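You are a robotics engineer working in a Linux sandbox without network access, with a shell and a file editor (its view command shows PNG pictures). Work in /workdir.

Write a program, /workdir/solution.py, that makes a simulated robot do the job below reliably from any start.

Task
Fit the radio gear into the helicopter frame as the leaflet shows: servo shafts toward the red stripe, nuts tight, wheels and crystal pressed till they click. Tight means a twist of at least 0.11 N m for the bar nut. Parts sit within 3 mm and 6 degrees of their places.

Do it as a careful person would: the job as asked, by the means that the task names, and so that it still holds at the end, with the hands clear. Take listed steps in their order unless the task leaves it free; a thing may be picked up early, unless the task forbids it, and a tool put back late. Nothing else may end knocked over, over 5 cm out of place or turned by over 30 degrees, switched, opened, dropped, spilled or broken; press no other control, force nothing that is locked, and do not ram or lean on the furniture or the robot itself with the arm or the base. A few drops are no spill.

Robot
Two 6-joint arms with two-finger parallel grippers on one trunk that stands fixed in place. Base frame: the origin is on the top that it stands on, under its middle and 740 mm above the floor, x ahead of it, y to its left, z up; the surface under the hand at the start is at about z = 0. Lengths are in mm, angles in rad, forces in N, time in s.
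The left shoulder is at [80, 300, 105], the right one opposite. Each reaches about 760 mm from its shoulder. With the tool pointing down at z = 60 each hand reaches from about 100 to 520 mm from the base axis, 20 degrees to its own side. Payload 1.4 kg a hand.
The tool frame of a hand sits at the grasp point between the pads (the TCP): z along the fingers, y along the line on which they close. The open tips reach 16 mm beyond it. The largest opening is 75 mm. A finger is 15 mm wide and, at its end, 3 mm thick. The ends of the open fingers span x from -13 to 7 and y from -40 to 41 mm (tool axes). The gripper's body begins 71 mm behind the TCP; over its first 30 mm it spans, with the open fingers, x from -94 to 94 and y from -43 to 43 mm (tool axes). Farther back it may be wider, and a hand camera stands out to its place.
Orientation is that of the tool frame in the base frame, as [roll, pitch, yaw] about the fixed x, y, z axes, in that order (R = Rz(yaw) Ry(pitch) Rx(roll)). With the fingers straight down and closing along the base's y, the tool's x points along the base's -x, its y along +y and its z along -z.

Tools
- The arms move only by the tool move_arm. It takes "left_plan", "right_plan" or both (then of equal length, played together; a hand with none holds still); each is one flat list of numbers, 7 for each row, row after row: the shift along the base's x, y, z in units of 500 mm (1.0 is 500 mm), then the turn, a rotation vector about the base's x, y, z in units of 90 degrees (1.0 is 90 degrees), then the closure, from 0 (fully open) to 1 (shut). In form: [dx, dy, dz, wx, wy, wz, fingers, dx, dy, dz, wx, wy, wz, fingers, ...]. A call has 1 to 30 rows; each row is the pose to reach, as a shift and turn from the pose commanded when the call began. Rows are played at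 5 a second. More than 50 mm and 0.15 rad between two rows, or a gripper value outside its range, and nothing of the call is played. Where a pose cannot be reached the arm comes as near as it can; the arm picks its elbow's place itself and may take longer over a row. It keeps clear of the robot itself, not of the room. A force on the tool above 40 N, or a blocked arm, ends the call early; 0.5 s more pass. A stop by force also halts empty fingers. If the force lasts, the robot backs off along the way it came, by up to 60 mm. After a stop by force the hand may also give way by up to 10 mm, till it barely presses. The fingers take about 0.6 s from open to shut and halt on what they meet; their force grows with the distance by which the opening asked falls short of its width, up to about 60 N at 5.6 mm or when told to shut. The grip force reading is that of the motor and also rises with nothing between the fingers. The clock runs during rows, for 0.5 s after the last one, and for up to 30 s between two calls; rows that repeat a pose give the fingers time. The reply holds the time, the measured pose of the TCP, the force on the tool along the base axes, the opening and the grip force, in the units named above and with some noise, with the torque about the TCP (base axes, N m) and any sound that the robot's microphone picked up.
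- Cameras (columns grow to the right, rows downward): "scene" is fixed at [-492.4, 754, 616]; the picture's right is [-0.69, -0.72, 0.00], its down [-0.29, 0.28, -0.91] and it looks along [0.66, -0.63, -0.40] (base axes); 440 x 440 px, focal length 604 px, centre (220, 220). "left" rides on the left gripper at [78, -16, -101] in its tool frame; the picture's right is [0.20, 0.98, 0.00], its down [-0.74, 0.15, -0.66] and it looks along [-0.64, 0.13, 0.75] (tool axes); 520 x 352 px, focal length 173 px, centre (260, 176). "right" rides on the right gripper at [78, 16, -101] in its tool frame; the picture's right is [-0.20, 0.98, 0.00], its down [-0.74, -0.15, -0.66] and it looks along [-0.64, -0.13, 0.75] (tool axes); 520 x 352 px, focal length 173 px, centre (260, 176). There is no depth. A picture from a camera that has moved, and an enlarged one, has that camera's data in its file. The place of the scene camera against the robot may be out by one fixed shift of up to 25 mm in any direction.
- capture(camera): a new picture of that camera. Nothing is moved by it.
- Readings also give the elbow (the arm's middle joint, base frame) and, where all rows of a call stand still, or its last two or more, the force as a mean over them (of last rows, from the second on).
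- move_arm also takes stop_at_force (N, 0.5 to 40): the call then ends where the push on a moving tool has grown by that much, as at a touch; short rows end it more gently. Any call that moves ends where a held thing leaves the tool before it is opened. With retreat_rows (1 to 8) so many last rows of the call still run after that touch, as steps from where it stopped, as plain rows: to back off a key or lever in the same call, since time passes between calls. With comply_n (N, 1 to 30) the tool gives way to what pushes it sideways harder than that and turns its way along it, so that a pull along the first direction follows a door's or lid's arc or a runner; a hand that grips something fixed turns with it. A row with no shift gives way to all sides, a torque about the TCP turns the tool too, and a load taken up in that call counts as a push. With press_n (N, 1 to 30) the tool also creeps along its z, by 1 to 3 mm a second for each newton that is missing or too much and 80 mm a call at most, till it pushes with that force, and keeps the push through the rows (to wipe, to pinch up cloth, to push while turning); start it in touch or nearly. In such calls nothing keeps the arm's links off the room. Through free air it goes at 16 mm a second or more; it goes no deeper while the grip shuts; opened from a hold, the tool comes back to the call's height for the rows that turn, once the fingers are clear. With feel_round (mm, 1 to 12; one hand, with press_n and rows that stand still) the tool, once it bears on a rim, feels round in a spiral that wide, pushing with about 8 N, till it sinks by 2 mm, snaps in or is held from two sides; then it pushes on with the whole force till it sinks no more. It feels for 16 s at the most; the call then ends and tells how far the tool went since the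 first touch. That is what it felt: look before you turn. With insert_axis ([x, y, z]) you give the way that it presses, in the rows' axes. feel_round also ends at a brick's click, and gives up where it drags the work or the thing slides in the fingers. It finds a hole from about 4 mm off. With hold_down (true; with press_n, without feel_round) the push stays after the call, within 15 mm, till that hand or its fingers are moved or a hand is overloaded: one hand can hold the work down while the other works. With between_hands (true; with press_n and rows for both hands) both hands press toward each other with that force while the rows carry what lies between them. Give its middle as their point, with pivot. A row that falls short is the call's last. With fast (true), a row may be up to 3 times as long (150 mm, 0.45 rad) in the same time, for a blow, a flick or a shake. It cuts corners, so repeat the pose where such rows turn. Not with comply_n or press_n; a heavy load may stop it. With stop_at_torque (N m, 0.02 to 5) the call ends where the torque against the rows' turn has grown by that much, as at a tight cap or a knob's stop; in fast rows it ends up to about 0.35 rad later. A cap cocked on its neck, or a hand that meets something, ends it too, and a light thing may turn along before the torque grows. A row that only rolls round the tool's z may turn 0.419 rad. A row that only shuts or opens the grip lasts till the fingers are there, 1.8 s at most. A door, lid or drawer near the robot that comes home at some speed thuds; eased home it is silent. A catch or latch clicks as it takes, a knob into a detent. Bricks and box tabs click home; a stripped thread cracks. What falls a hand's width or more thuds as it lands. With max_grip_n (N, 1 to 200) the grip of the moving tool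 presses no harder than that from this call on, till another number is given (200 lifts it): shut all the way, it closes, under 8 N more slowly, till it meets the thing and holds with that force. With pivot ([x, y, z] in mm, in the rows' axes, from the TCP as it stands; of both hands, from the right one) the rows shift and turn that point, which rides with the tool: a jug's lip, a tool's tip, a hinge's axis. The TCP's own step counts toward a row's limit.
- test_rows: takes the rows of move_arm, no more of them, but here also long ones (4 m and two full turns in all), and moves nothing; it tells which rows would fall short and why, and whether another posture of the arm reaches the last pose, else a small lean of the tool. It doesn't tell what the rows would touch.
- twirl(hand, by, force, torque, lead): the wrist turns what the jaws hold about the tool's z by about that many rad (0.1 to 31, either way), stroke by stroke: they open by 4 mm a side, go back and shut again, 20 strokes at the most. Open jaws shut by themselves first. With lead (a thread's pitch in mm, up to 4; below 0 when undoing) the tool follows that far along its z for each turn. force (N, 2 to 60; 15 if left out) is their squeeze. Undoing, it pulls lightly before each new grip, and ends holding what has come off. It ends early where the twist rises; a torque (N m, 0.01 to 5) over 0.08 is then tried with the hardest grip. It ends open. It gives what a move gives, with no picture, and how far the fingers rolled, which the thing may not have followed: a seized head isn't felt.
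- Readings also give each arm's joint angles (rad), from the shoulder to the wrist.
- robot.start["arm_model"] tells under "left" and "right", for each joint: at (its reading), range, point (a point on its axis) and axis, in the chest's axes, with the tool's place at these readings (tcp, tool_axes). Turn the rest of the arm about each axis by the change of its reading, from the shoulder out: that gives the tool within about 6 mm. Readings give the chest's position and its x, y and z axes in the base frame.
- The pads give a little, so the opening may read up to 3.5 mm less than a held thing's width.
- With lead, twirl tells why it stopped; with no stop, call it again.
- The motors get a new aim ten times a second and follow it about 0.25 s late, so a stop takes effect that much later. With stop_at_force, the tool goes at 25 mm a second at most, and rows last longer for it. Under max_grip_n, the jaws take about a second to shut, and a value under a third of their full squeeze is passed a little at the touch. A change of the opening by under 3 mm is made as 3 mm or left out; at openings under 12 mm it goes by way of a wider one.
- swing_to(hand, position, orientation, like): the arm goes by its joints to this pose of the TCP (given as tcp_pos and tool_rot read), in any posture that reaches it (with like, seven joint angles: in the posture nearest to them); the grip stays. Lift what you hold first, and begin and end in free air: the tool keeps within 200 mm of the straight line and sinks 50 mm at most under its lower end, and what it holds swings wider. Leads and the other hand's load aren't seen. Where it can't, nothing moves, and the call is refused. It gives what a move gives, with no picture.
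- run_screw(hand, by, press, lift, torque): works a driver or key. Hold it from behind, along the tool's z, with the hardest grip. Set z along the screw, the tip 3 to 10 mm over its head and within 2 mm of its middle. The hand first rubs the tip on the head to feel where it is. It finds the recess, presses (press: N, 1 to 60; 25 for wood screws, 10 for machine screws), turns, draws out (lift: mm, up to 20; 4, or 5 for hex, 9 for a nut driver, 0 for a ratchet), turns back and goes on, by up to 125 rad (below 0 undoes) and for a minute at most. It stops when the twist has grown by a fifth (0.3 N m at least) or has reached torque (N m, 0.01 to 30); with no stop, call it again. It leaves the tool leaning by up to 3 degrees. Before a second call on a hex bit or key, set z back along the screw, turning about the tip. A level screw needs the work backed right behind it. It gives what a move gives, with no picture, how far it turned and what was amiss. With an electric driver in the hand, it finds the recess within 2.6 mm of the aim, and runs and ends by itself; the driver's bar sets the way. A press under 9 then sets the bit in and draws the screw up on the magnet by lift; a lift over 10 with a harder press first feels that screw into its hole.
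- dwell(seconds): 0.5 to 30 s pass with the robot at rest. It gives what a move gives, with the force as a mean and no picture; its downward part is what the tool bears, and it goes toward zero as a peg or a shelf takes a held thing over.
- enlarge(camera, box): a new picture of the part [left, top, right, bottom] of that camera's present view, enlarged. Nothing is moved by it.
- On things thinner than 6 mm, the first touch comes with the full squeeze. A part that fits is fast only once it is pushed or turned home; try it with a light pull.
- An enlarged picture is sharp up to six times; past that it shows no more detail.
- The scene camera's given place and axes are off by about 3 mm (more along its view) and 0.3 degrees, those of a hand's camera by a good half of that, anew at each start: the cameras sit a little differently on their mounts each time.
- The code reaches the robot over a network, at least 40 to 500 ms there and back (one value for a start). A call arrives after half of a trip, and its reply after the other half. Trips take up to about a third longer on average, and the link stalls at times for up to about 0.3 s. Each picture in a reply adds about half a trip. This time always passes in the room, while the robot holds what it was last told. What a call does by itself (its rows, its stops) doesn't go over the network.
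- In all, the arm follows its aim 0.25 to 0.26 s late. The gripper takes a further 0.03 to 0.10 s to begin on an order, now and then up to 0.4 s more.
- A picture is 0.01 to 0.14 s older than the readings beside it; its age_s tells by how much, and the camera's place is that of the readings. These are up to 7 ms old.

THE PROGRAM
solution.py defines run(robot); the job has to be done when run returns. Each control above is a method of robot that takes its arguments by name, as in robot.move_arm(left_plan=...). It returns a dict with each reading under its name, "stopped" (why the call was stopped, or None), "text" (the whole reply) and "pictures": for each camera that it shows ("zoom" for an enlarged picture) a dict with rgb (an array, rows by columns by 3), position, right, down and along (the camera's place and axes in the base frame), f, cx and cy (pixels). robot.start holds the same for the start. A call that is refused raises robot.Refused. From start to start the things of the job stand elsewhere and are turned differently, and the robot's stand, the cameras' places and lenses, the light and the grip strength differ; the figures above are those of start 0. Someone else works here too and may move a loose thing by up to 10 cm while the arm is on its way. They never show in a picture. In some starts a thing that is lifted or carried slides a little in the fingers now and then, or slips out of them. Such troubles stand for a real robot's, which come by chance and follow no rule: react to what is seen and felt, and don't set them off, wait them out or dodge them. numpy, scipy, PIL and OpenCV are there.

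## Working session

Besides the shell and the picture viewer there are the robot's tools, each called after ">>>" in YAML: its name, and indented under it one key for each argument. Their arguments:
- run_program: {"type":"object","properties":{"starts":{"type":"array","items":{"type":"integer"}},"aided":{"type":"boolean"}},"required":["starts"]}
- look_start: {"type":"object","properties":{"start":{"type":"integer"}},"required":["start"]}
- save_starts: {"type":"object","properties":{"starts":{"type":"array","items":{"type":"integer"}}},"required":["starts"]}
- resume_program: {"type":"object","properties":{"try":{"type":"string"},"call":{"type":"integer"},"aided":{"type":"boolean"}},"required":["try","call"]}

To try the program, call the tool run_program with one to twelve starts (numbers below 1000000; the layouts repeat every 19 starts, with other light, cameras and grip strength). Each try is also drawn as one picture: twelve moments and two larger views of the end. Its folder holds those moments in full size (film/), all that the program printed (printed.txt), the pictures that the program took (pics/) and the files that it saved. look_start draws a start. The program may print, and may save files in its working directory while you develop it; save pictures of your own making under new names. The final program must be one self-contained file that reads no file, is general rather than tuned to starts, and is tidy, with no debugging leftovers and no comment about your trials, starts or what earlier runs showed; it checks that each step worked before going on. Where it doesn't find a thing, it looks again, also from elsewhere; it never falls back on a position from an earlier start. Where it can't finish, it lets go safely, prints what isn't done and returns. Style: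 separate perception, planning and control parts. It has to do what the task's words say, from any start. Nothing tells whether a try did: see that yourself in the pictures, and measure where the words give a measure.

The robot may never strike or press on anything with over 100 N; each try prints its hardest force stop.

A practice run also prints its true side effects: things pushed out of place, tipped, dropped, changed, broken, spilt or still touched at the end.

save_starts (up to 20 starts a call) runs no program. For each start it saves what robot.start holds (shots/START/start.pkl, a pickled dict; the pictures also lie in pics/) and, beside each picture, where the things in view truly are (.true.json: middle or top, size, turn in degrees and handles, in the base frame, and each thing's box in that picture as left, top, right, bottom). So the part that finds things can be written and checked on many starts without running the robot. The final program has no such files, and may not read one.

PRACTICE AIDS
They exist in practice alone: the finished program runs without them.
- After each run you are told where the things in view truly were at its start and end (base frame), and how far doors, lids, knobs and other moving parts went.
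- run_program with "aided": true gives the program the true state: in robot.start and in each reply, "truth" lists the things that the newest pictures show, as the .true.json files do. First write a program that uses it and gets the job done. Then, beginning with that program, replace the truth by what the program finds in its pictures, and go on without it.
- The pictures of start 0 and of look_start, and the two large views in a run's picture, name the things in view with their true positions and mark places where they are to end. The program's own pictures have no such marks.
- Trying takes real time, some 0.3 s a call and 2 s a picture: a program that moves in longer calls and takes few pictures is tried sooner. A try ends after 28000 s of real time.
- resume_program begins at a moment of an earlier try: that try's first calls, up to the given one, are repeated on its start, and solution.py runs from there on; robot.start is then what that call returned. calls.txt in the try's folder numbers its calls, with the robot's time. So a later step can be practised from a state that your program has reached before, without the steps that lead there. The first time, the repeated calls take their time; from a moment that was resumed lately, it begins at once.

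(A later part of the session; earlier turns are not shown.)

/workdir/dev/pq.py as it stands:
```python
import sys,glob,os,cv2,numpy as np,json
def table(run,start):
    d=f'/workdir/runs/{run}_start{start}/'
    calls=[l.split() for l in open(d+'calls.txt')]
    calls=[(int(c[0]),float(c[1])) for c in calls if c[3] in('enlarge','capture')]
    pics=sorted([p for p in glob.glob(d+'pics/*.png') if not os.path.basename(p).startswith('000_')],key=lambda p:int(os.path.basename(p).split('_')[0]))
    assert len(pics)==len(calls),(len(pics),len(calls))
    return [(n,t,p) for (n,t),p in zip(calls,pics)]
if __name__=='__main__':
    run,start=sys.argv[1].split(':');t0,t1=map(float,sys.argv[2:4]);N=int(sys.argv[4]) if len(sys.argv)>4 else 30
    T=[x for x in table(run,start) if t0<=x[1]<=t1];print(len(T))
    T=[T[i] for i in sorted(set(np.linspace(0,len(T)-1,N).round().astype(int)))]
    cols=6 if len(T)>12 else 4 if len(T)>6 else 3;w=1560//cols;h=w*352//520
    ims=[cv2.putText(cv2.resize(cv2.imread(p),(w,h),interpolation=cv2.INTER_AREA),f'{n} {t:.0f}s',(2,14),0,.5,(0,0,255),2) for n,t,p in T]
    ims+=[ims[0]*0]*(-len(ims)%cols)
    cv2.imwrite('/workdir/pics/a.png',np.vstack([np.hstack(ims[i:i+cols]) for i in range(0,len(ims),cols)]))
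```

View /workdir/pics/a.png

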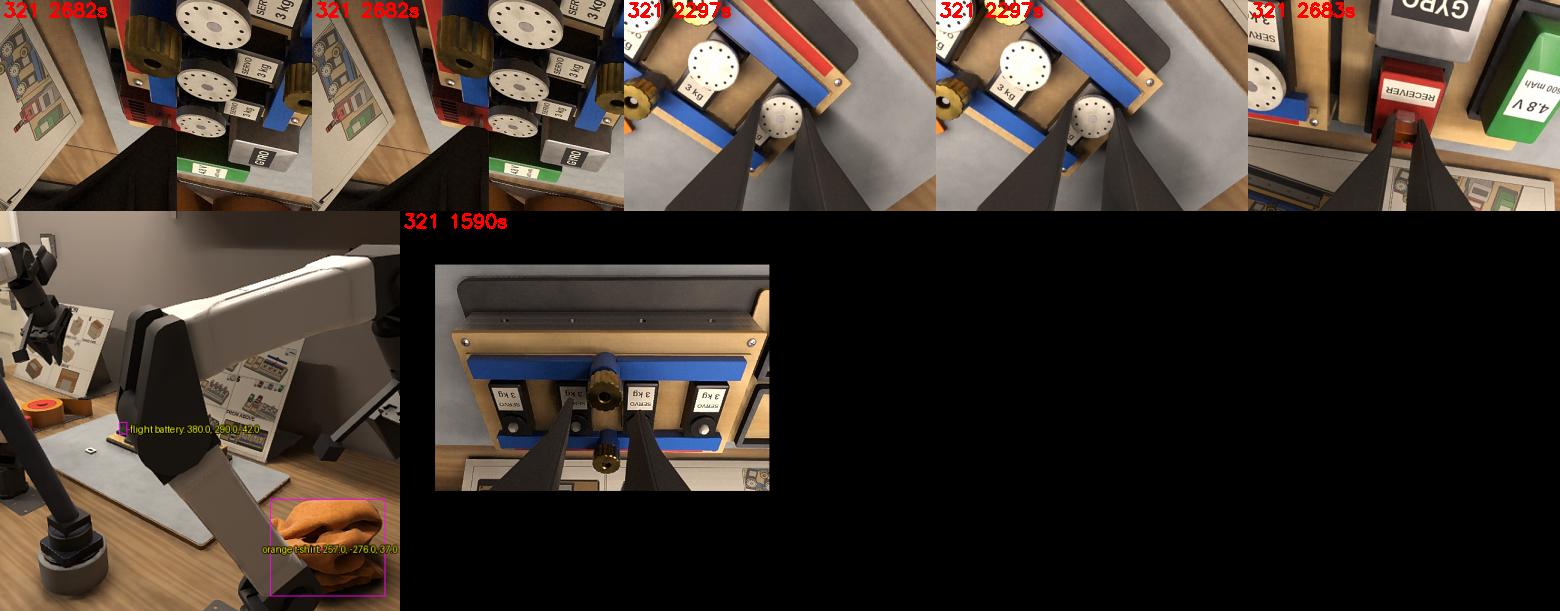

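```bash
cd /workdir/dev; cat > slips.py <<'E'
import re,glob,cv2,numpy as np
from pq import table
ims=[]
for d in sorted(glob.glob('../runs/036*')+glob.glob('../runs/04[06]*')):
    s=''.join(l.split()[3][0] for l in open(d+'/calls.txt'))
    hits=[m.end(1) for m in re.finditer(r'(?=(m)sm?s)',s)]
    if '036' in d:
        L=[(int(l[1:].split()[0]),l.split('SETBACK')[1]) for l in open(d+'/log.txt') if 'SETBACK' in l]
        print(d[-3:],'recoveries',len(hits),'slips',[(n,n in hits) for n,t in L if 'left the tool' in t]);continue
    T=table(d[8:11],d[-3:]);print(d[-3:],[(n,s[n-3:n+8]) for n in hits])
    for n in hits:
        p=[x for x in T if x[0]<n][-1];q=[x for x in T if x[0]>n][0]
        ims.append(cv2.putText(np.hstack([cv2.resize(cv2.imread(x[2]),(150,102),interpolation=cv2.INTER_AREA) for x in(p,q)]+[np.full((102,8,3),255,np.uint8)]),f'{d[-3:]}:{n}',(2,13),0,.5,(0,0,255),2))
ims+=[ims[0]*0]*(-len(ims)%5);cv2.imwrite('../pics/a.png',np.vstack([np.hstack(ims[i:i+5]) for i in range(0,len(ims),5)]))
E
python3 slips.py
```

```text
270 recoveries 3 slips [(371, True)]
274 recoveries 38 slips [(1315, True)]
277 recoveries 34 slips []
279 recoveries 31 slips [(150, True)]
280 recoveries 40 slips []
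283 recoveries 30 slips []
284 recoveries 35 slips []
287 recoveries 42 slips []
288 recoveries 40 slips [(210, True), (1220, True)]
292 recoveries 39 slips [(1228, True)]
295 recoveries 38 slips []
300 recoveries 40 slips []
304 [(7, 'mmmsmsmceme'), (234, 'smmsmsemmmm'), (428, 'mdmsmsmmmms'), (435, 'mmmsmsmmmsm'), (441, 'mmmsmsmmmsm'), (447, 'mmmsmsmmmsm'), (453, 'mmmsmsmmmsm'), (459, 'mmmsmsmmmsm'), (465, 'mmmsmsmmmsm'), (471, 'mmmsmsmmmms'), (478, 'mmmsmsmmmsm'), (484, 'mmmsmsmmmsm'), (490, 'mmmsmsmmmsm'), (496, 'mmmsmsmmmsm'), (502, 'mmmsmsmmdmd'), (531, 'mdmsmsmmdmd'), (560, 'mdmsmsmmmdm'), (590, 'mdmsmsmmdmd'), (628, 'emmsmsmmmme'), (698, 'mmmsmsmmmsm'), (704, 'mmmsmsmmmsm'), (710, 'mmmsmsmmmsm'), (716, 'mmmsmsmmmsm'), (722, 'mmmsmsmmmsm'), (728, 'mmmsmsmmmsm'), (734, 'mmmsmsmmmsm'), (740, 'mmmsmsmmmsm'), (746, 'mmmsmsmmmsm'), (752, 'mmmsmsmmmsm'), (758, 'mmmsmsmmdmd'), (791, 'mdmsmsmmdmd'), (886, 'emmsmsmmmme'), (924, 'emmsmsmmmme')]
305 [(7, 'mmmsmsmceme'), (148, 'emmsmsmmmme'), (457, 'mmmsmsmmmsm'), (463, 'mmmsmsmmmsm'), (469, 'mmmsmsmmmsm'), (475, 'mmmsmsmmmsm'), (481, 'mmmsmsmmmsm'), (487, 'mmmsmsmsmmm'), (489, 'msmsmsmmmms'), (496, 'mmmsmsmmmms'), (503, 'mmmsmsmmmsm'), (509, 'mmmsmsmmmsm'), (515, 'mmmsmsmmmsm'), (521, 'mmmsmsmmmsm'), (527, 'mmmsmsmmmsm'), (533, 'mmmsmsmmdmd'), (562, 'mdmsmsmmmdm'), (592, 'mdmsmsmmdmd'), (708, 'mmmsmsmmmsm'), (714, 'mmmsmsmmmsm'), (720, 'mmmsmsmmmms'), (727, 'mmmsmsmmmsm'), (733, 'mmmsmsmmmms'), (740, 'mmmsmsmmmsm'), (746, 'mmmsmsmmmms'), (753, 'mmmsmsmmmms'), (760, 'mmmsmsmmmsm'), (766, 'mmmsmsmmmsm'), (772, 'mmmsmsmmmdm'), (804, 'mdmsmsmmdmd'), (835, 'mdmsmsmmdmd'), (996, 'mmmsmsmmmme'), (1159, 'emmsmseemms'), (1166, 'emmsmsmmmme'), (1201, 'emmsmseemmm'), (1239, 'emmsmseemms'), (1279, 'emmsmseemms')]
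306 [(7, 'mmmsmsmceme'), (144, 'emmsmsmmmme'), (499, 'mmmsmsmmmsm'), (505, 'mmmsmsmsmmm'), (507, 'msmsmsmmmms'), (514, 'mmmsmsmsmmm'), (516, 'msmsmsmmmms'), (523, 'mmmsmsmmmsm'), (529, 'mmmsmsmmmsm'), (535, 'mmmsmsmmmsm'), (541, 'mmmsmsmmmsm'), (547, 'mmmsmsmmmsm'), (553, 'mmmsmsmmmsm'), (559, 'mmmsmsmmmsm'), (565, 'mmmsmsmmmsm'), (571, 'mmmsmsmmmsm'), (577, 'mmmsmsmsmmm'), (579, 'msmsmsmmmms'), (586, 'mmmsmsmmmdm'), (614, 'mdmsmsmmdmd'), (641, 'mdmsmsmmdmd'), (726, 'mdmsmsmmmms'), (733, 'mmmsmsmmmms'), (740, 'mmmsmsmmmms'), (747, 'mmmsmsmmmms'), (754, 'mmmsmsmmmms'), (761, 'mmmsmsmmmms'), (768, 'mmmsmsmmmsm'), (774, 'mmmsmsmmmsm'), (780, 'mmmsmsmmmms'), (787, 'mmmsmsmmmms'), (794, 'mmmsmsmmmms'), (801, 'mmmsmsmmmms'), (808, 'mmmsmsmmmms'), (815, 'mmmsmsmmmms'), (822, 'mmmsmsmmmdm'), (852, 'mdmsmsmmmdm'), (882, 'mdmsmsmmmdm'), (902, 'emmsmsmmmme'), (946, 'mmmsmsmmmme'), (1023, 'mmmsmsmmmme'), (1165, 'emmsmsmssmm'), (1167, 'msmsmssmmme'), (1169, 'msmssmmmeee'), (1204, 'emmsmsmmmme')]
307 [(7, 'mmmsmsmceme'), (122, 'emmsmsmssmm'), (124, 'msmsmssmmmm'), (126, 'msmssmmmmse'), (267, 'emmsmsmmmme'), (600, 'semsmsmmmdm'), (632, 'mmmsmsmmmsm'), (638, 'mmmsmsmmmsm'), (644, 'mmmsmsmmmsm'), (650, 'mmmsmsmmmsm'), (656, 'mmmsmsmmmms'), (663, 'mmmsmsmmmsm'), (669, 'mmmsmsmmmsm'), (675, 'mmmsmsmmmsm'), (681, 'mmmsmsmmmsm'), (687, 'mmmsmsmmmsm'), (693, 'mmmsmsmmmms'), (700, 'mmmsmsmmmms'), (707, 'mmmsmsmsmmm'), (709, 'msmsmsmmmms'), (716, 'mmmsmsmsmmm'), (718, 'msmsmsmmmdm'), (746, 'mdmsmsmmdmd'), (773, 'mdmsmsmmdmd'), (861, 'mmmsmsmmmms'), (868, 'mmmsmsmmmsm'), (874, 'mmmsmsmmmms'), (881, 'mmmsmsmsmmm'), (883, 'msmsmsmmmms'), (890, 'mmmsmsmmmms'), (897, 'mmmsmsmmmsm'), (903, 'mmmsmsmmmms'), (910, 'mmmsmsmmmsm'), (916, 'mmmsmsmmmms'), (923, 'mmmsmsmmmms'), (930, 'mmmsmsmmmms'), (937, 'mmmsmsmmmsm'),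 (943, 'mmmsmsmmdmd'), (972, 'mdmsmsmsmmm'), (974, 'msmsmsmmmdm'), (1004, 'mdmsmsmmmdm'), (1033, 'emmsmsmmmme'), (1144, 'emmsmsmmmme'), (1278, 'emmsmsmmmme'), (1395, 'emmsmsmmmme')]
308 [(7, 'mmmsmsmceme'), (187, 'emmsmsmmmms'), (194, 'mmmsmsmeeem'), (466, 'mmmsmsmmmsm'), (472, 'mmmsmsmmmms'), (479, 'mmmsmsmmmsm'), (485, 'mmmsmsmmmsm'), (491, 'mmmsmsmmmms'), (498, 'mmmsmsmmmsm'), (504, 'mmmsmsmmmsm'), (510, 'mmmsmsmsmmm'), (512, 'msmsmsmmmms'), (519, 'mmmsmsmmmms'), (526, 'mmmsmsmmmms'), (533, 'mmmsmsmmmsm'), (539, 'mmmsmsmmmsm'), (545, 'mmmsmsmmmsm'), (551, 'mmmsmsmmmsm'), (557, 'mmmsmsmmdmd'), (582, 'mdmsmsmmdmd'), (607, 'mdmsmsmmdmd'), (635, 'emmsmsmssmm'), (637, 'msmsmssmmmm'), (639, 'msmssmmmmse'), (711, 'mmmsmsmmmsm'), (717, 'mmmsmsmmmms'), (724, 'mmmsmsmmmms'), (731, 'mmmsmsmmmms'), (738, 'mmmsmsmmmsm'), (744, 'mmmsmsmmmsm'), (750, 'mmmsmsmmmsm'), (756, 'mmmsmsmmmsm'), (762, 'mmmsmsmmmsm'), (768, 'mmmsmsmmmsm'), (774, 'mmmsmsmmmsm'), (780, 'mmmsmsmmdmd'), (809, 'mdmsmsmmmdm'), (839, 'mdmsmsmmmdm'), (869, 'mdmsmsmmdms'), (897, 'emmsmsmmmme'), (1013, 'emmsmsmmmme'), (1131, 'memssmmeeem'), (1243, 'emmsmsmmmme')]
309 [(7, 'mmmsmsmceme'), (497, 'semsmsmsmmm'), (499, 'msmsmsmmmdm'), (529, 'mmmsmsmmmsm'), (535, 'mmmsmsmmmsm'), (541, 'mmmsmsmmmsm'), (547, 'mmmsmsmmmsm'), (553, 'mmmsmsmmmsm'), (559, 'mmmsmsmmmsm'), (565, 'mmmsmsmmmsm'), (571, 'mmmsmsmmmsm'), (577, 'mmmsmsmmmsm'), (583, 'mmmsmsmmmsm'), (589, 'mmmsmsmmmsm'), (595, 'mmmsmsmmmsm'), (601, 'mmmsmsmmmsm'), (607, 'mmmsmsmmmsm'), (613, 'mmmsmsmmdmd'), (638, 'mdmsmsmmdmd'), (663, 'mdmsmsmmdmd'), (688, 'mdmsmsmmdmd'), (780, 'mmmsmsmmmsm'), (786, 'mmmsmsmmmsm'), (792, 'mmmsmsmmmsm'), (798, 'mmmsmsmmmsm'), (804, 'mmmsmsmmmsm'), (810, 'mmmsmsmmmsm'), (816, 'mmmsmsmmmsm'), (822, 'mmmsmsmmmsm'), (828, 'mmmsmsmmmsm'), (834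, 'mmmsmsmmmsm'), (840, 'mmmsmsmmmsm'), (846, 'mmmsmsmmmsm'), (852, 'mmmsmsmmdmd'), (879, 'mdmsmsmmdmd'), (906, 'mdmsmsmmdmd'), (933, 'mdmsmsmmdmd'), (954, 'mmmsmsmmmme'), (995, 'mmmsmsmmmme'), (1277, 'emmsmsmmmme')]
310 [(7, 'mmmsmsmceme'), (222, 'emmsmsmmmme'), (425, 'mmmsmsmmmsm'), (431, 'mmmsmsmmmsm'), (437, 'mmmsmsmmmsm'), (443, 'mmmsmsmsmmm'), (445, 'msmsmsmmmms'), (452, 'mmmsmsmmmsm'), (458, 'mmmsmsmmmsm'), (464, 'mmmsmsmmmsm'), (470, 'mmmsmsmmmsm'), (476, 'mmmsmsmmmsm'), (482, 'mmmsmsmmmsm'), (488, 'mmmsmsmmmsm'), (494, 'mmmsmsmmmsm'), (500, 'mmmsmsmmmsm'), (506, 'mmmsmsmmdmd'), (533, 'mdmsmsmmdmd'), (560, 'mdmsmsmmdmd'), (584, 'smmsmsemmsm'), (647, 'mmmsmsmmmsm'), (653, 'mmmsmsmmmms'), (660, 'mmmsmsmmmsm'), (666, 'mmmsmsmmmsm'), (672, 'mmmsmsmmmsm'), (678, 'mmmsmsmmmsm'), (684, 'mmmsmsmmmsm'), (690, 'mmmsmsmmmsm'), (696, 'mmmsmsmmmsm'), (702, 'mmmsmsmmmms'), (709, 'mmmsmsmmmsm'), (715, 'mmmsmsmmmsm'), (721, 'mmmsmsmmmdm'), (749, 'mdmsmsmmdmd'), (776, 'mdmsmsmmdmd'), (1128, 'emmsmseemmm'), (1203, 'smmssmmmeee'), (1217, 'mmmsmsmmmme')]
311 [(7, 'mmmsmsmceme'), (426, 'emmsmsmmmss'), (432, 'mmmssmmmses'), (503, 'mdmsmsmmmms'), (510, 'mmmsmsmmmms'), (517, 'mmmsmsmmmsm'), (523, 'mmmsmsmmmsm'), (529, 'mmmsmsmmmsm'), (535, 'mmmsmsmmmms'), (542, 'mmmsmsmmmms'), (549, 'mmmsmsmmmms'), (556, 'mmmsmsmmmsm'), (562, 'mmmsmsmmmsm'), (568, 'mmmsmsmmmsm'), (574, 'mmmsmsmmmsm'), (580, 'mmmsmsmmmsm'), (586, 'mmmsmsmsmmm'), (588, 'msmsmsmmmdm'), (616, 'mdmsmsmmmdm'), (644, 'mdmsmsmmdmd'), (671, 'mdmsmsmmdmd'), (765, 'mmmsmsmmmms'), (772, 'mmmsmsmmmsm'), (778, 'mmmsmsmmmsm'), (784, 'mmmsmsmmmsm'), (790, 'mmmsmsmmmsm'), (796, 'mmmsmsmmmsm'), (802, 'mmmsmsmmmms'), (809, 'mmmsmsmmmsm'), (815, 'mmmsmsmsmmm'), (817, 'msmsmsmmmms'), (824, 'mmmsmsmmmsm'), (830, 'mmmsmsmsmmm'), (832, 'msmsmsmmmms'),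 (839, 'mmmsmsmmmdm'), (869, 'mdmsmsmmmdm'), (899, 'mdmsmsmsmmm'), (901, 'msmsmsmmmdm'), (931, 'mdmsmsmmdmd'), (961, 'emmsmsmmmme'), (1005, 'emmsmsmmmme')]
312 [(7, 'mmmsmsmceme'), (130, 'emmsmsmmmme'), (401, 'emmsmsmmmme'), (465, 'mmmsmsmmmsm'), (471, 'mmmsmsmmmsm'), (477, 'mmmsmsmmmsm'), (483, 'mmmsmsmmmsm'), (489, 'mmmsmsmmmsm'), (495, 'mmmsmsmmmsm'), (501, 'mmmsmsmmmsm'), (507, 'mmmsmsmmmsm'), (513, 'mmmsmsmmmms'), (520, 'mmmsmsmmmsm'), (526, 'mmmsmsmmmsm'), (532, 'mmmsmsmmmsm'), (538, 'mmmsmsmmmsm'), (544, 'mmmsmsmmdmd'), (571, 'mdmsmsmmdmd'), (598, 'mdmsmsmmdmd'), (618, 'emmsmsmmmme'), (685, 'mdmsmsmmmms'), (692, 'mmmsmsmmmsm'), (698, 'mmmsmsmmmsm'), (704, 'mmmsmsmmmsm'), (710, 'mmmsmsmmmms'), (717, 'mmmsmsmmmsm'), (723, 'mmmsmsmmmms'), (730, 'mmmsmsmmmms'), (737, 'mmmsmsmmmsm'), (743, 'mmmsmsmmmsm'), (749, 'mmmsmsmmmms'), (756, 'mmmsmsmmmsm'), (762, 'mmmsmsmmmms'), (769, 'mmmsmsmmdmd'), (798, 'mdmsmsmmdmd'), (827, 'mdmsmsmmdmd'), (1091, 'memssmmeeem'), (1117, 'memssmmeeem'), (1137, 'semsmsmsmmm'), (1139, 'msmsmsmmmmm'), (1190, 'emmsmseemms'), (1197, 'emmsmsmmmme')]
313 [(7, 'mmmsmsmceme'), (476, 'mmmsmsmmmms'), (483, 'mmmsmsmmmsm'), (489, 'mmmsmsmmmsm'), (495, 'mmmsmsmmmsm'), (501, 'mmmsmsmmmms'), (508, 'mmmsmsmsmmm'), (510, 'msmsmsmmmms'), (517, 'mmmsmsmmmsm'), (523, 'mmmsmsmmmsm'), (529, 'mmmsmsmmmsm'), (535, 'mmmsmsmmmsm'), (541, 'mmmsmsmmmsm'), (547, 'mmmsmsmmmsm'), (553, 'mmmsmsmmmsm'), (559, 'mmmsmsmmdmd'), (586, 'mdmsmsmmdmd'), (613, 'mdmsmsmmdmd'), (638, 'mmmsmsmmmme'), (703, 'mmmsmsmmmsm'), (709, 'mmmsmsmmmsm'), (715, 'mmmsmsmmmsm'), (721, 'mmmsmsmmmsm'), (727, 'mmmsmsmmmsm'), (733, 'mmmsmsmmmsm'), (739, 'mmmsmsmmmsm'), (745, 'mmmsmsmmmsm'), (751, 'mmmsmsmmmms'), (758, 'mmmsmsmmmsm'), (764, 'mmmsmsmmmsm'), (770, 'mmmsmsmmdmd'), (799, 'mdmsmsmmdmd'), (828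, 'mdmsmsmmdmd'), (857, 'mdmsmsmmdmd'), (885, 'emmsmsmmmme'), (977, 'emmsmsmssmm'), (979, 'msmsmssmmmt'), (981, 'msmssmmmttm'), (993, 'emmsmsmmmme'), (1118, 'eemsmseemse'), (1151, 'eemsmseemse'), (1202, 'eemssmmmmmm'), (1217, 'emmsmsemmmm'), (1364, 'emmsmseemms')]
314 [(7, 'mmmsmsmcemc'), (267, 'emmsmsmmmme'), (483, 'mmmsmsmmmsm'), (489, 'mmmsmsmmmms'), (496, 'mmmsmsmmmsm'), (502, 'mmmsmsmmmsm'), (508, 'mmmsmsmmmsm'), (514, 'mmmsmsmmmms'), (521, 'mmmsmsmmmsm'), (527, 'mmmsmsmmmsm'), (533, 'mmmsmsmmmms'), (540, 'mmmsmsmmmsm'), (546, 'mmmsmsmmmdm'), (580, 'mdmsmsmmdmd'), (697, 'mmmsmsmmmsm'), (703, 'mmmsmsmmmsm'), (709, 'mmmsmsmmmsm'), (715, 'mmmsmsmmmsm'), (721, 'mmmsmsmmmsm'), (727, 'mmmsmsmmmsm'), (733, 'mmmsmsmmmsm'), (739, 'mmmsmsmmmsm'), (745, 'mmmsmsmmmsm'), (751, 'mmmsmsmmdmd'), (784, 'mdmsmsmmdmd'), (817, 'mdmsmsmmdmd'), (928, 'mmmsmsmmmme'), (1141, 'emmsmsmmmme')]
315 [(7, 'mmmsmsmceme'), (341, 'emmsmsmmmme'), (437, 'mmmsmsmsmmm'), (439, 'msmsmsmmmms'), (446, 'mmmsmsmmmsm'), (452, 'mmmsmsmmmsm'), (458, 'mmmsmsmmmsm'), (464, 'mmmsmsmmmsm'), (470, 'mmmsmsmmmsm'), (476, 'mmmsmsmmmsm'), (482, 'mmmsmsmmmsm'), (488, 'mmmsmsmmmsm'), (494, 'mmmsmsmmmms'), (501, 'mmmsmsmmmms'), (508, 'mmmsmsmmdmd'), (535, 'mdmsmsmmdmd'), (562, 'mdmsmsmmdmd'), (589, 'mdmsmsmmdmd'), (625, 'emmsmsmmmme'), (656, 'semsmsmmmdm'), (695, 'mmmsmsmmmms'), (702, 'mmmsmsmmmsm'), (708, 'mmmsmsmmmsm'), (714, 'mmmsmsmmmsm'), (720, 'mmmsmsmmmsm'), (726, 'mmmsmsmmmsm'), (732, 'mmmsmsmmmsm'), (738, 'mmmsmsmmmsm'), (744, 'mmmsmsmmmsm'), (750, 'mmmsmsmmmsm'), (756, 'mmmsmsmmdmd'), (789, 'mdmsmsmmdmd'), (929, 'mmmsmsmmmme')]
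316 [(7, 'mmmsmsmceme'), (113, 'emmsmsmmmme'), (425, 'emmsmsmmmme'), (469, 'mmmsmsmmmme'), (531, 'mmmsmsmmmsm'), (537, 'mmmsmsmsmmm'), (539, 'msmsmsmmmms'), (546, 'mmmsmsmmmsm'), (552, 'mmmsmsmmmsm'), (558, 'mmmsmsmmmsm'), (564, 'mmmsmsmmmsm'), (570, 'mmmsmsmmmsm'), (576, 'mmmsmsmmmsm'), (582, 'mmmsmsmmmsm'), (588, 'mmmsmsmmmsm'), (594, 'mmmsmsmmmsm'), (600, 'mmmsmsmmmsm'), (606, 'mmmsmsmmmsm'), (612, 'mmmsmsmmdmd'), (639, 'mdmsmsmmdmd'), (666, 'mdmsmsmmdmd'), (775, 'mmmsmsmmmsm'), (781, 'mmmsmsmmmsm'), (787, 'mmmsmsmmmsm'), (793, 'mmmsmsmmmsm'), (799, 'mmmsmsmmmsm'), (805, 'mmmsmsmmmsm'), (811, 'mmmsmsmmmsm'), (817, 'mmmsmsmmmsm'), (823, 'mmmsmsmmmsm'), (829, 'mmmsmsmmmsm'), (835, 'mmmsmsmmmsm'), (841, 'mmmsmsmmdmd'), (870, 'mdmsmsmmdmd'), (899, 'mdmsmsmmdmd'), (928, 'mdmsmsmmdmd'), (956, 'emmsmsmmmme'), (1059, 'mmmsmsmmmme'), (1219, 'emmsmseemms'), (1226, 'emmsmsmmmme'), (1269, 'emmsmseemmm'), (1377, 'mmmsmsmmmme')]
317 [(7, 'mmmsmsmceme'), (151, 'emmsmsmmmme'), (223, 'emmsmsmmmme'), (460, 'mmmsmsmmmsm'), (466, 'mmmsmsmmmsm'), (472, 'mmmsmsmmmsm'), (478, 'mmmsmsmmmsm'), (484, 'mmmsmsmmmsm'), (490, 'mmmsmsmmmsm'), (496, 'mmmsmsmmmsm'), (502, 'mmmsmsmmmsm'), (508, 'mmmsmsmmmsm'), (514, 'mmmsmsmmdmd'), (547, 'mdmsmsmmdmd'), (580, 'mdmsmsmmdmd'), (679, 'mmmsmsmmmsm'), (685, 'mmmsmsmmmsm'), (691, 'mmmsmsmmmsm'), (697, 'mmmsmsmmmsm'), (703, 'mmmsmsmmmsm'), (709, 'mmmsmsmmmsm'), (715, 'mmmsmsmmmsm'), (721, 'mmmsmsmmmsm'), (727, 'mmmsmsmmmsm'), (733, 'mmmsmsmmmsm'), (739, 'mmmsmsmmdmd'), (772, 'mdmsmsmmdmd'), (870, 'emmsmsmmmme'), (919, 'emmsmsmmmme'), (1080, 'emmsmsmmmme')]
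318 [(7, 'mmmsmsmceme'), (289, 'emmsmsmmmme'), (329, 'mmmssmmmmse'), (339, 'emmsmsmmmsm'), (357, 'mmmssmmmmse'), (381, 'mmmssmmmses'), (528, 'mmmsmsmmmsm'), (534, 'mmmsmsmmmsm'), (540, 'mmmsmsmmmsm'), (546, 'mmmsmsmmmsm'), (552, 'mmmsmsmmmsm'), (558, 'mmmsmsmmmsm'), (564, 'mmmsmsmsmmm'), (566, 'msmsmsmmmms'), (573, 'mmmsmsmmmsm'), (579, 'mmmsmsmmmsm'), (585, 'mmmsmsmmmsm'), (591, 'mmmsmsmmmsm'), (597, 'mmmsmsmmmsm'), (603, 'mmmsmsmmdmd'), (630, 'mdmsmsmmdmd'), (657, 'mdmsmsmmmdm'), (685, 'mdmsmsmmdmd'), (707, 'emmsmsmmmme'), (766, 'mmmsmsmmmsm'), (772, 'mmmsmsmmmsm'), (778, 'mmmsmsmmmsm'), (784, 'mmmsmsmmmsm'), (790, 'mmmsmsmmmsm'), (796, 'mmmsmsmmmsm'), (802, 'mmmsmsmmmsm'), (808, 'mmmsmsmmmsm'), (814, 'mmmsmsmmmsm'), (820, 'mmmsmsmmmsm'), (826, 'mmmsmsmmmsm'), (832, 'mmmsmsmmmsm'), (838, 'mmmsmsmmdmd'), (865, 'mdmsmsmmdmd'), (892, 'mdmsmsmmdmd'), (919, 'mdmsmsmmdmd'), (937, 'emmsmsmmmme'), (1047, 'mmmsmsmmmme')]
319 [(7, 'mmmsmsmceme'), (197, 'emmsmsmmmme'), (529, 'mdmsmsmmmms'), (536, 'mmmsmsmmmsm'), (542, 'mmmsmsmmmsm'), (548, 'mmmsmsmmmms'), (555, 'mmmsmsmmmsm'), (561, 'mmmsmsmmmsm'), (567, 'mmmsmsmmmms'), (574, 'mmmsmsmmmms'), (581, 'mmmsmsmsmmm'), (583, 'msmsmsmmmms'), (590, 'mmmsmsmmmsm'), (596, 'mmmsmsmmmsm'), (602, 'mmmsmsmmmms'), (609, 'mmmsmsmmmms'), (616, 'mmmsmsmmmsm'), (622, 'mmmsmsmmdmd'), (649, 'mdmsmsmmdmd'), (676, 'mdmsmsmmmdm'), (759, 'mmmsmsmmmsm'), (765, 'mmmsmsmmmsm'), (771, 'mmmsmsmmmsm'), (777, 'mmmsmsmmmsm'), (783, 'mmmsmsmmmsm'), (789, 'mmmsmsmmmsm'), (795, 'mmmsmsmmmsm'), (801, 'mmmsmsmmmsm'), (807, 'mmmsmsmmmsm'), (813, 'mmmsmsmsmmm'), (815, 'msmsmsmmmms'), (822, 'mmmsmsmmmsm'), (828, 'mmmsmsmmmsm'), (834, 'mmmsmsmmdmd'), (863, 'mdmsmsmmdmd'), (892, 'mdmsmsmsmmm'), (894, 'msmsmsmmmdm'), (924, 'mdmsmsmmdmd'), (943, 'emmsmsmmmme'), (988, 'emmsmsmmmme')]
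320 [(7, 'mmmsmsmcemm'), (100, 'emmsmsmmmme'), (138, 'emmsmsmmmme'), (181, 'emmsmsmmmme'), (250, 'emmsmsmmmme'), (478, 'mmmsmsmmmsm'), (484, 'mmmsmsmmmsm'), (490, 'mmmsmsmmmsm'), (496, 'mmmsmsmmmms'), (503, 'mmmsmsmmmsm'), (509, 'mmmsmsmmmsm'), (515, 'mmmsmsmmmsm'), (521, 'mmmsmsmmmms'), (528, 'mmmsmsmmmsm'), (534, 'mmmsmsmmmsm'), (540, 'mmmsmsmmdmd'), (571, 'mdmsmsmmdmd'), (602, 'mdmsmsmmdmd'), (705, 'mmmsmsmmmsm'), (711, 'mmmsmsmmmsm'), (717, 'mmmsmsmmmsm'), (723, 'mmmsmsmmmsm'), (729, 'mmmsmsmmmsm'), (735, 'mmmsmsmmmsm'), (741, 'mmmsmsmmmsm'), (747, 'mmmsmsmmmsm'), (753, 'mmmsmsmmmsm'), (759, 'mmmsmsmmmsm'), (765, 'mmmsmsmmmsm'), (771, 'mmmsmsmmdmd'), (803, 'emmsmsmmmme'), (1191, 'emmsmsmmmme')]
321 [(7, 'mmmsmsmcemm'), (138, 'emmsmsmmmme'), (319, 'mmmssmmeeee'), (444, 'emmsmsmmmme'), (554, 'mmmsmsmmmsm'), (560, 'mmmsmsmmmsm'), (566, 'mmmsmsmmmsm'), (572, 'mmmsmsmmmsm'), (578, 'mmmsmsmmmsm'), (584, 'mmmsmsmmmsm'), (590, 'mmmsmsmmmsm'), (596, 'mmmsmsmmmsm'), (602, 'mmmsmsmmdmd'), (635, 'mdmsmsmmdmd'), (668, 'mdmsmsmmdmd'), (701, 'mdmsmsmmdmd'), (744, 'mmmssmmmmee'), (836, 'mmmsmsmmmsm'), (842, 'mmmsmsmmmsm'), (848, 'mmmsmsmmmsm'), (854, 'mmmsmsmmmsm'), (860, 'mmmsmsmmmsm'), (866, 'mmmsmsmmmsm'), (872, 'mmmsmsmmmsm'), (878, 'mmmsmsmmmsm'), (884, 'mmmsmsmmdmd'), (917, 'mdmsmsmmdmd'), (950, 'mdmsmsmmdmd'), (983, 'mdmsmsmmdmd'), (1049, 'emmsmsmmmme'), (1094, 'emmsmsmmmme'), (1209, 'emmsmsmmmme'), (1275, 'emmsmsmmmme'), (1297, 'emmsmsmmmme')]
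322 [(7, 'mmmsmsmceme'), (110, 'emmsmsmmmme'), (153, 'emmsmsmmmme'), (186, 'emmsmsmmmme'), (233, 'mmmsmsmeeem'), (505, 'mmmsmsmmmsm'), (511, 'mmmsmsmmmsm'), (517, 'mmmsmsmsmmm'), (519, 'msmsmsmmmms'), (526, 'mmmsmsmmmsm'), (532, 'mmmsmsmmmsm'), (538, 'mmmsmsmmmsm'), (544, 'mmmsmsmmmms'), (551, 'mmmsmsmmmsm'), (557, 'mmmsmsmmmsm'), (563, 'mmmsmsmmmsm'), (569, 'mmmsmsmmmsm'), (575, 'mmmsmsmsmmm'), (577, 'msmsmsmmmms'), (584, 'mmmsmsmmmms'), (591, 'mmmsmsmsmmm'), (593, 'msmsmsmmmdm'), (621, 'mdmsmsmmdmd'), (648, 'mdmsmsmmdmd'), (727, 'mmmsmsmmmsm'), (733, 'mmmsmsmsmmm'), (735, 'msmsmsmmmms'), (742, 'mmmsmsmmmsm'), (748, 'mmmsmsmmmsm'), (754, 'mmmsmsmmmsm'), (760, 'mmmsmsmmmsm'), (766, 'mmmsmsmmmsm'), (772, 'mmmsmsmmmsm'), (778, 'mmmsmsmmmsm'), (784, 'mmmsmsmmmsm'), (790, 'mmmsmsmmmsm'), (796, 'mmmsmsmmmsm'), (802, 'mmmsmsmmdmd'), (831, 'mdmsmsmmdmd'), (860, 'mdmsmsmmdmd'), (1093, 'emmsmsmmmme')]
```

View /workdir/pics/a.png

```text
read_image /workdir/pics/a.png failed: ret.returncode=1, ret.stderr=b'convert: the picture is 1540x14892 pixels; each side may be at most 4096\n'
```

```bash
cd /workdir/dev; cat > slips2.py <<'E'
import cv2,numpy as np
from pq import table
ims=[]
for s,n in [(306,1169),(307,126),(308,194),(308,639),(308,1131),(310,1203),(311,432),(312,1091),(312,1117),(312,1137),(313,981),(313,1202),(318,329),(318,357),(318,381),(321,319),(321,744),(322,233)]:
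    T=table('040' if s<316 else '046',s);b=[x for x in T if x[0]<n][-2:];a=[x for x in T if x[0]>n][:3]
    ims.append(cv2.putText(np.hstack([cv2.resize(cv2.imread(x[2]),(170,115),interpolation=cv2.INTER_AREA) for x in b+a]+[np.full((115,14,3),255,np.uint8)]),f'{s}:{n}',(2,13),0,.5,(0,0,255),2))
cv2.imwrite('../pics/a.png',np.vstack([np.hstack(ims[i:i+2]) for i in range(0,len(ims),2)]))
E
python3 slips2.py
```

```text
(no output)
```

View /workdir/pics/a.png

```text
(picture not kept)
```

```bash
cd /workdir; cmp solution.py runs/046_start322/solution.py && cmp solution.py runs/040_start304/solution.py && echo "identical to the tested file"; grep -nE "open\(|pickle|imread|imwrite|truth|TODO|debug" solution.py; grep -c "print(" solution.py; python3 - <<'E'
import ast,re
s=open('solution.py').read()
names=[n.name for n in ast.walk(ast.parse(s)) if isinstance(n,(ast.FunctionDef,ast.ClassDef))]+re.findall(r'^([A-Z_]+) =',s,re.M)
print('unused:',[n for n in names if len(re.findall(r'\b'+n+r'\b',s))<2 and not n.startswith('__')])
E
```

```text
identical to the tested file
3
unused: []
```

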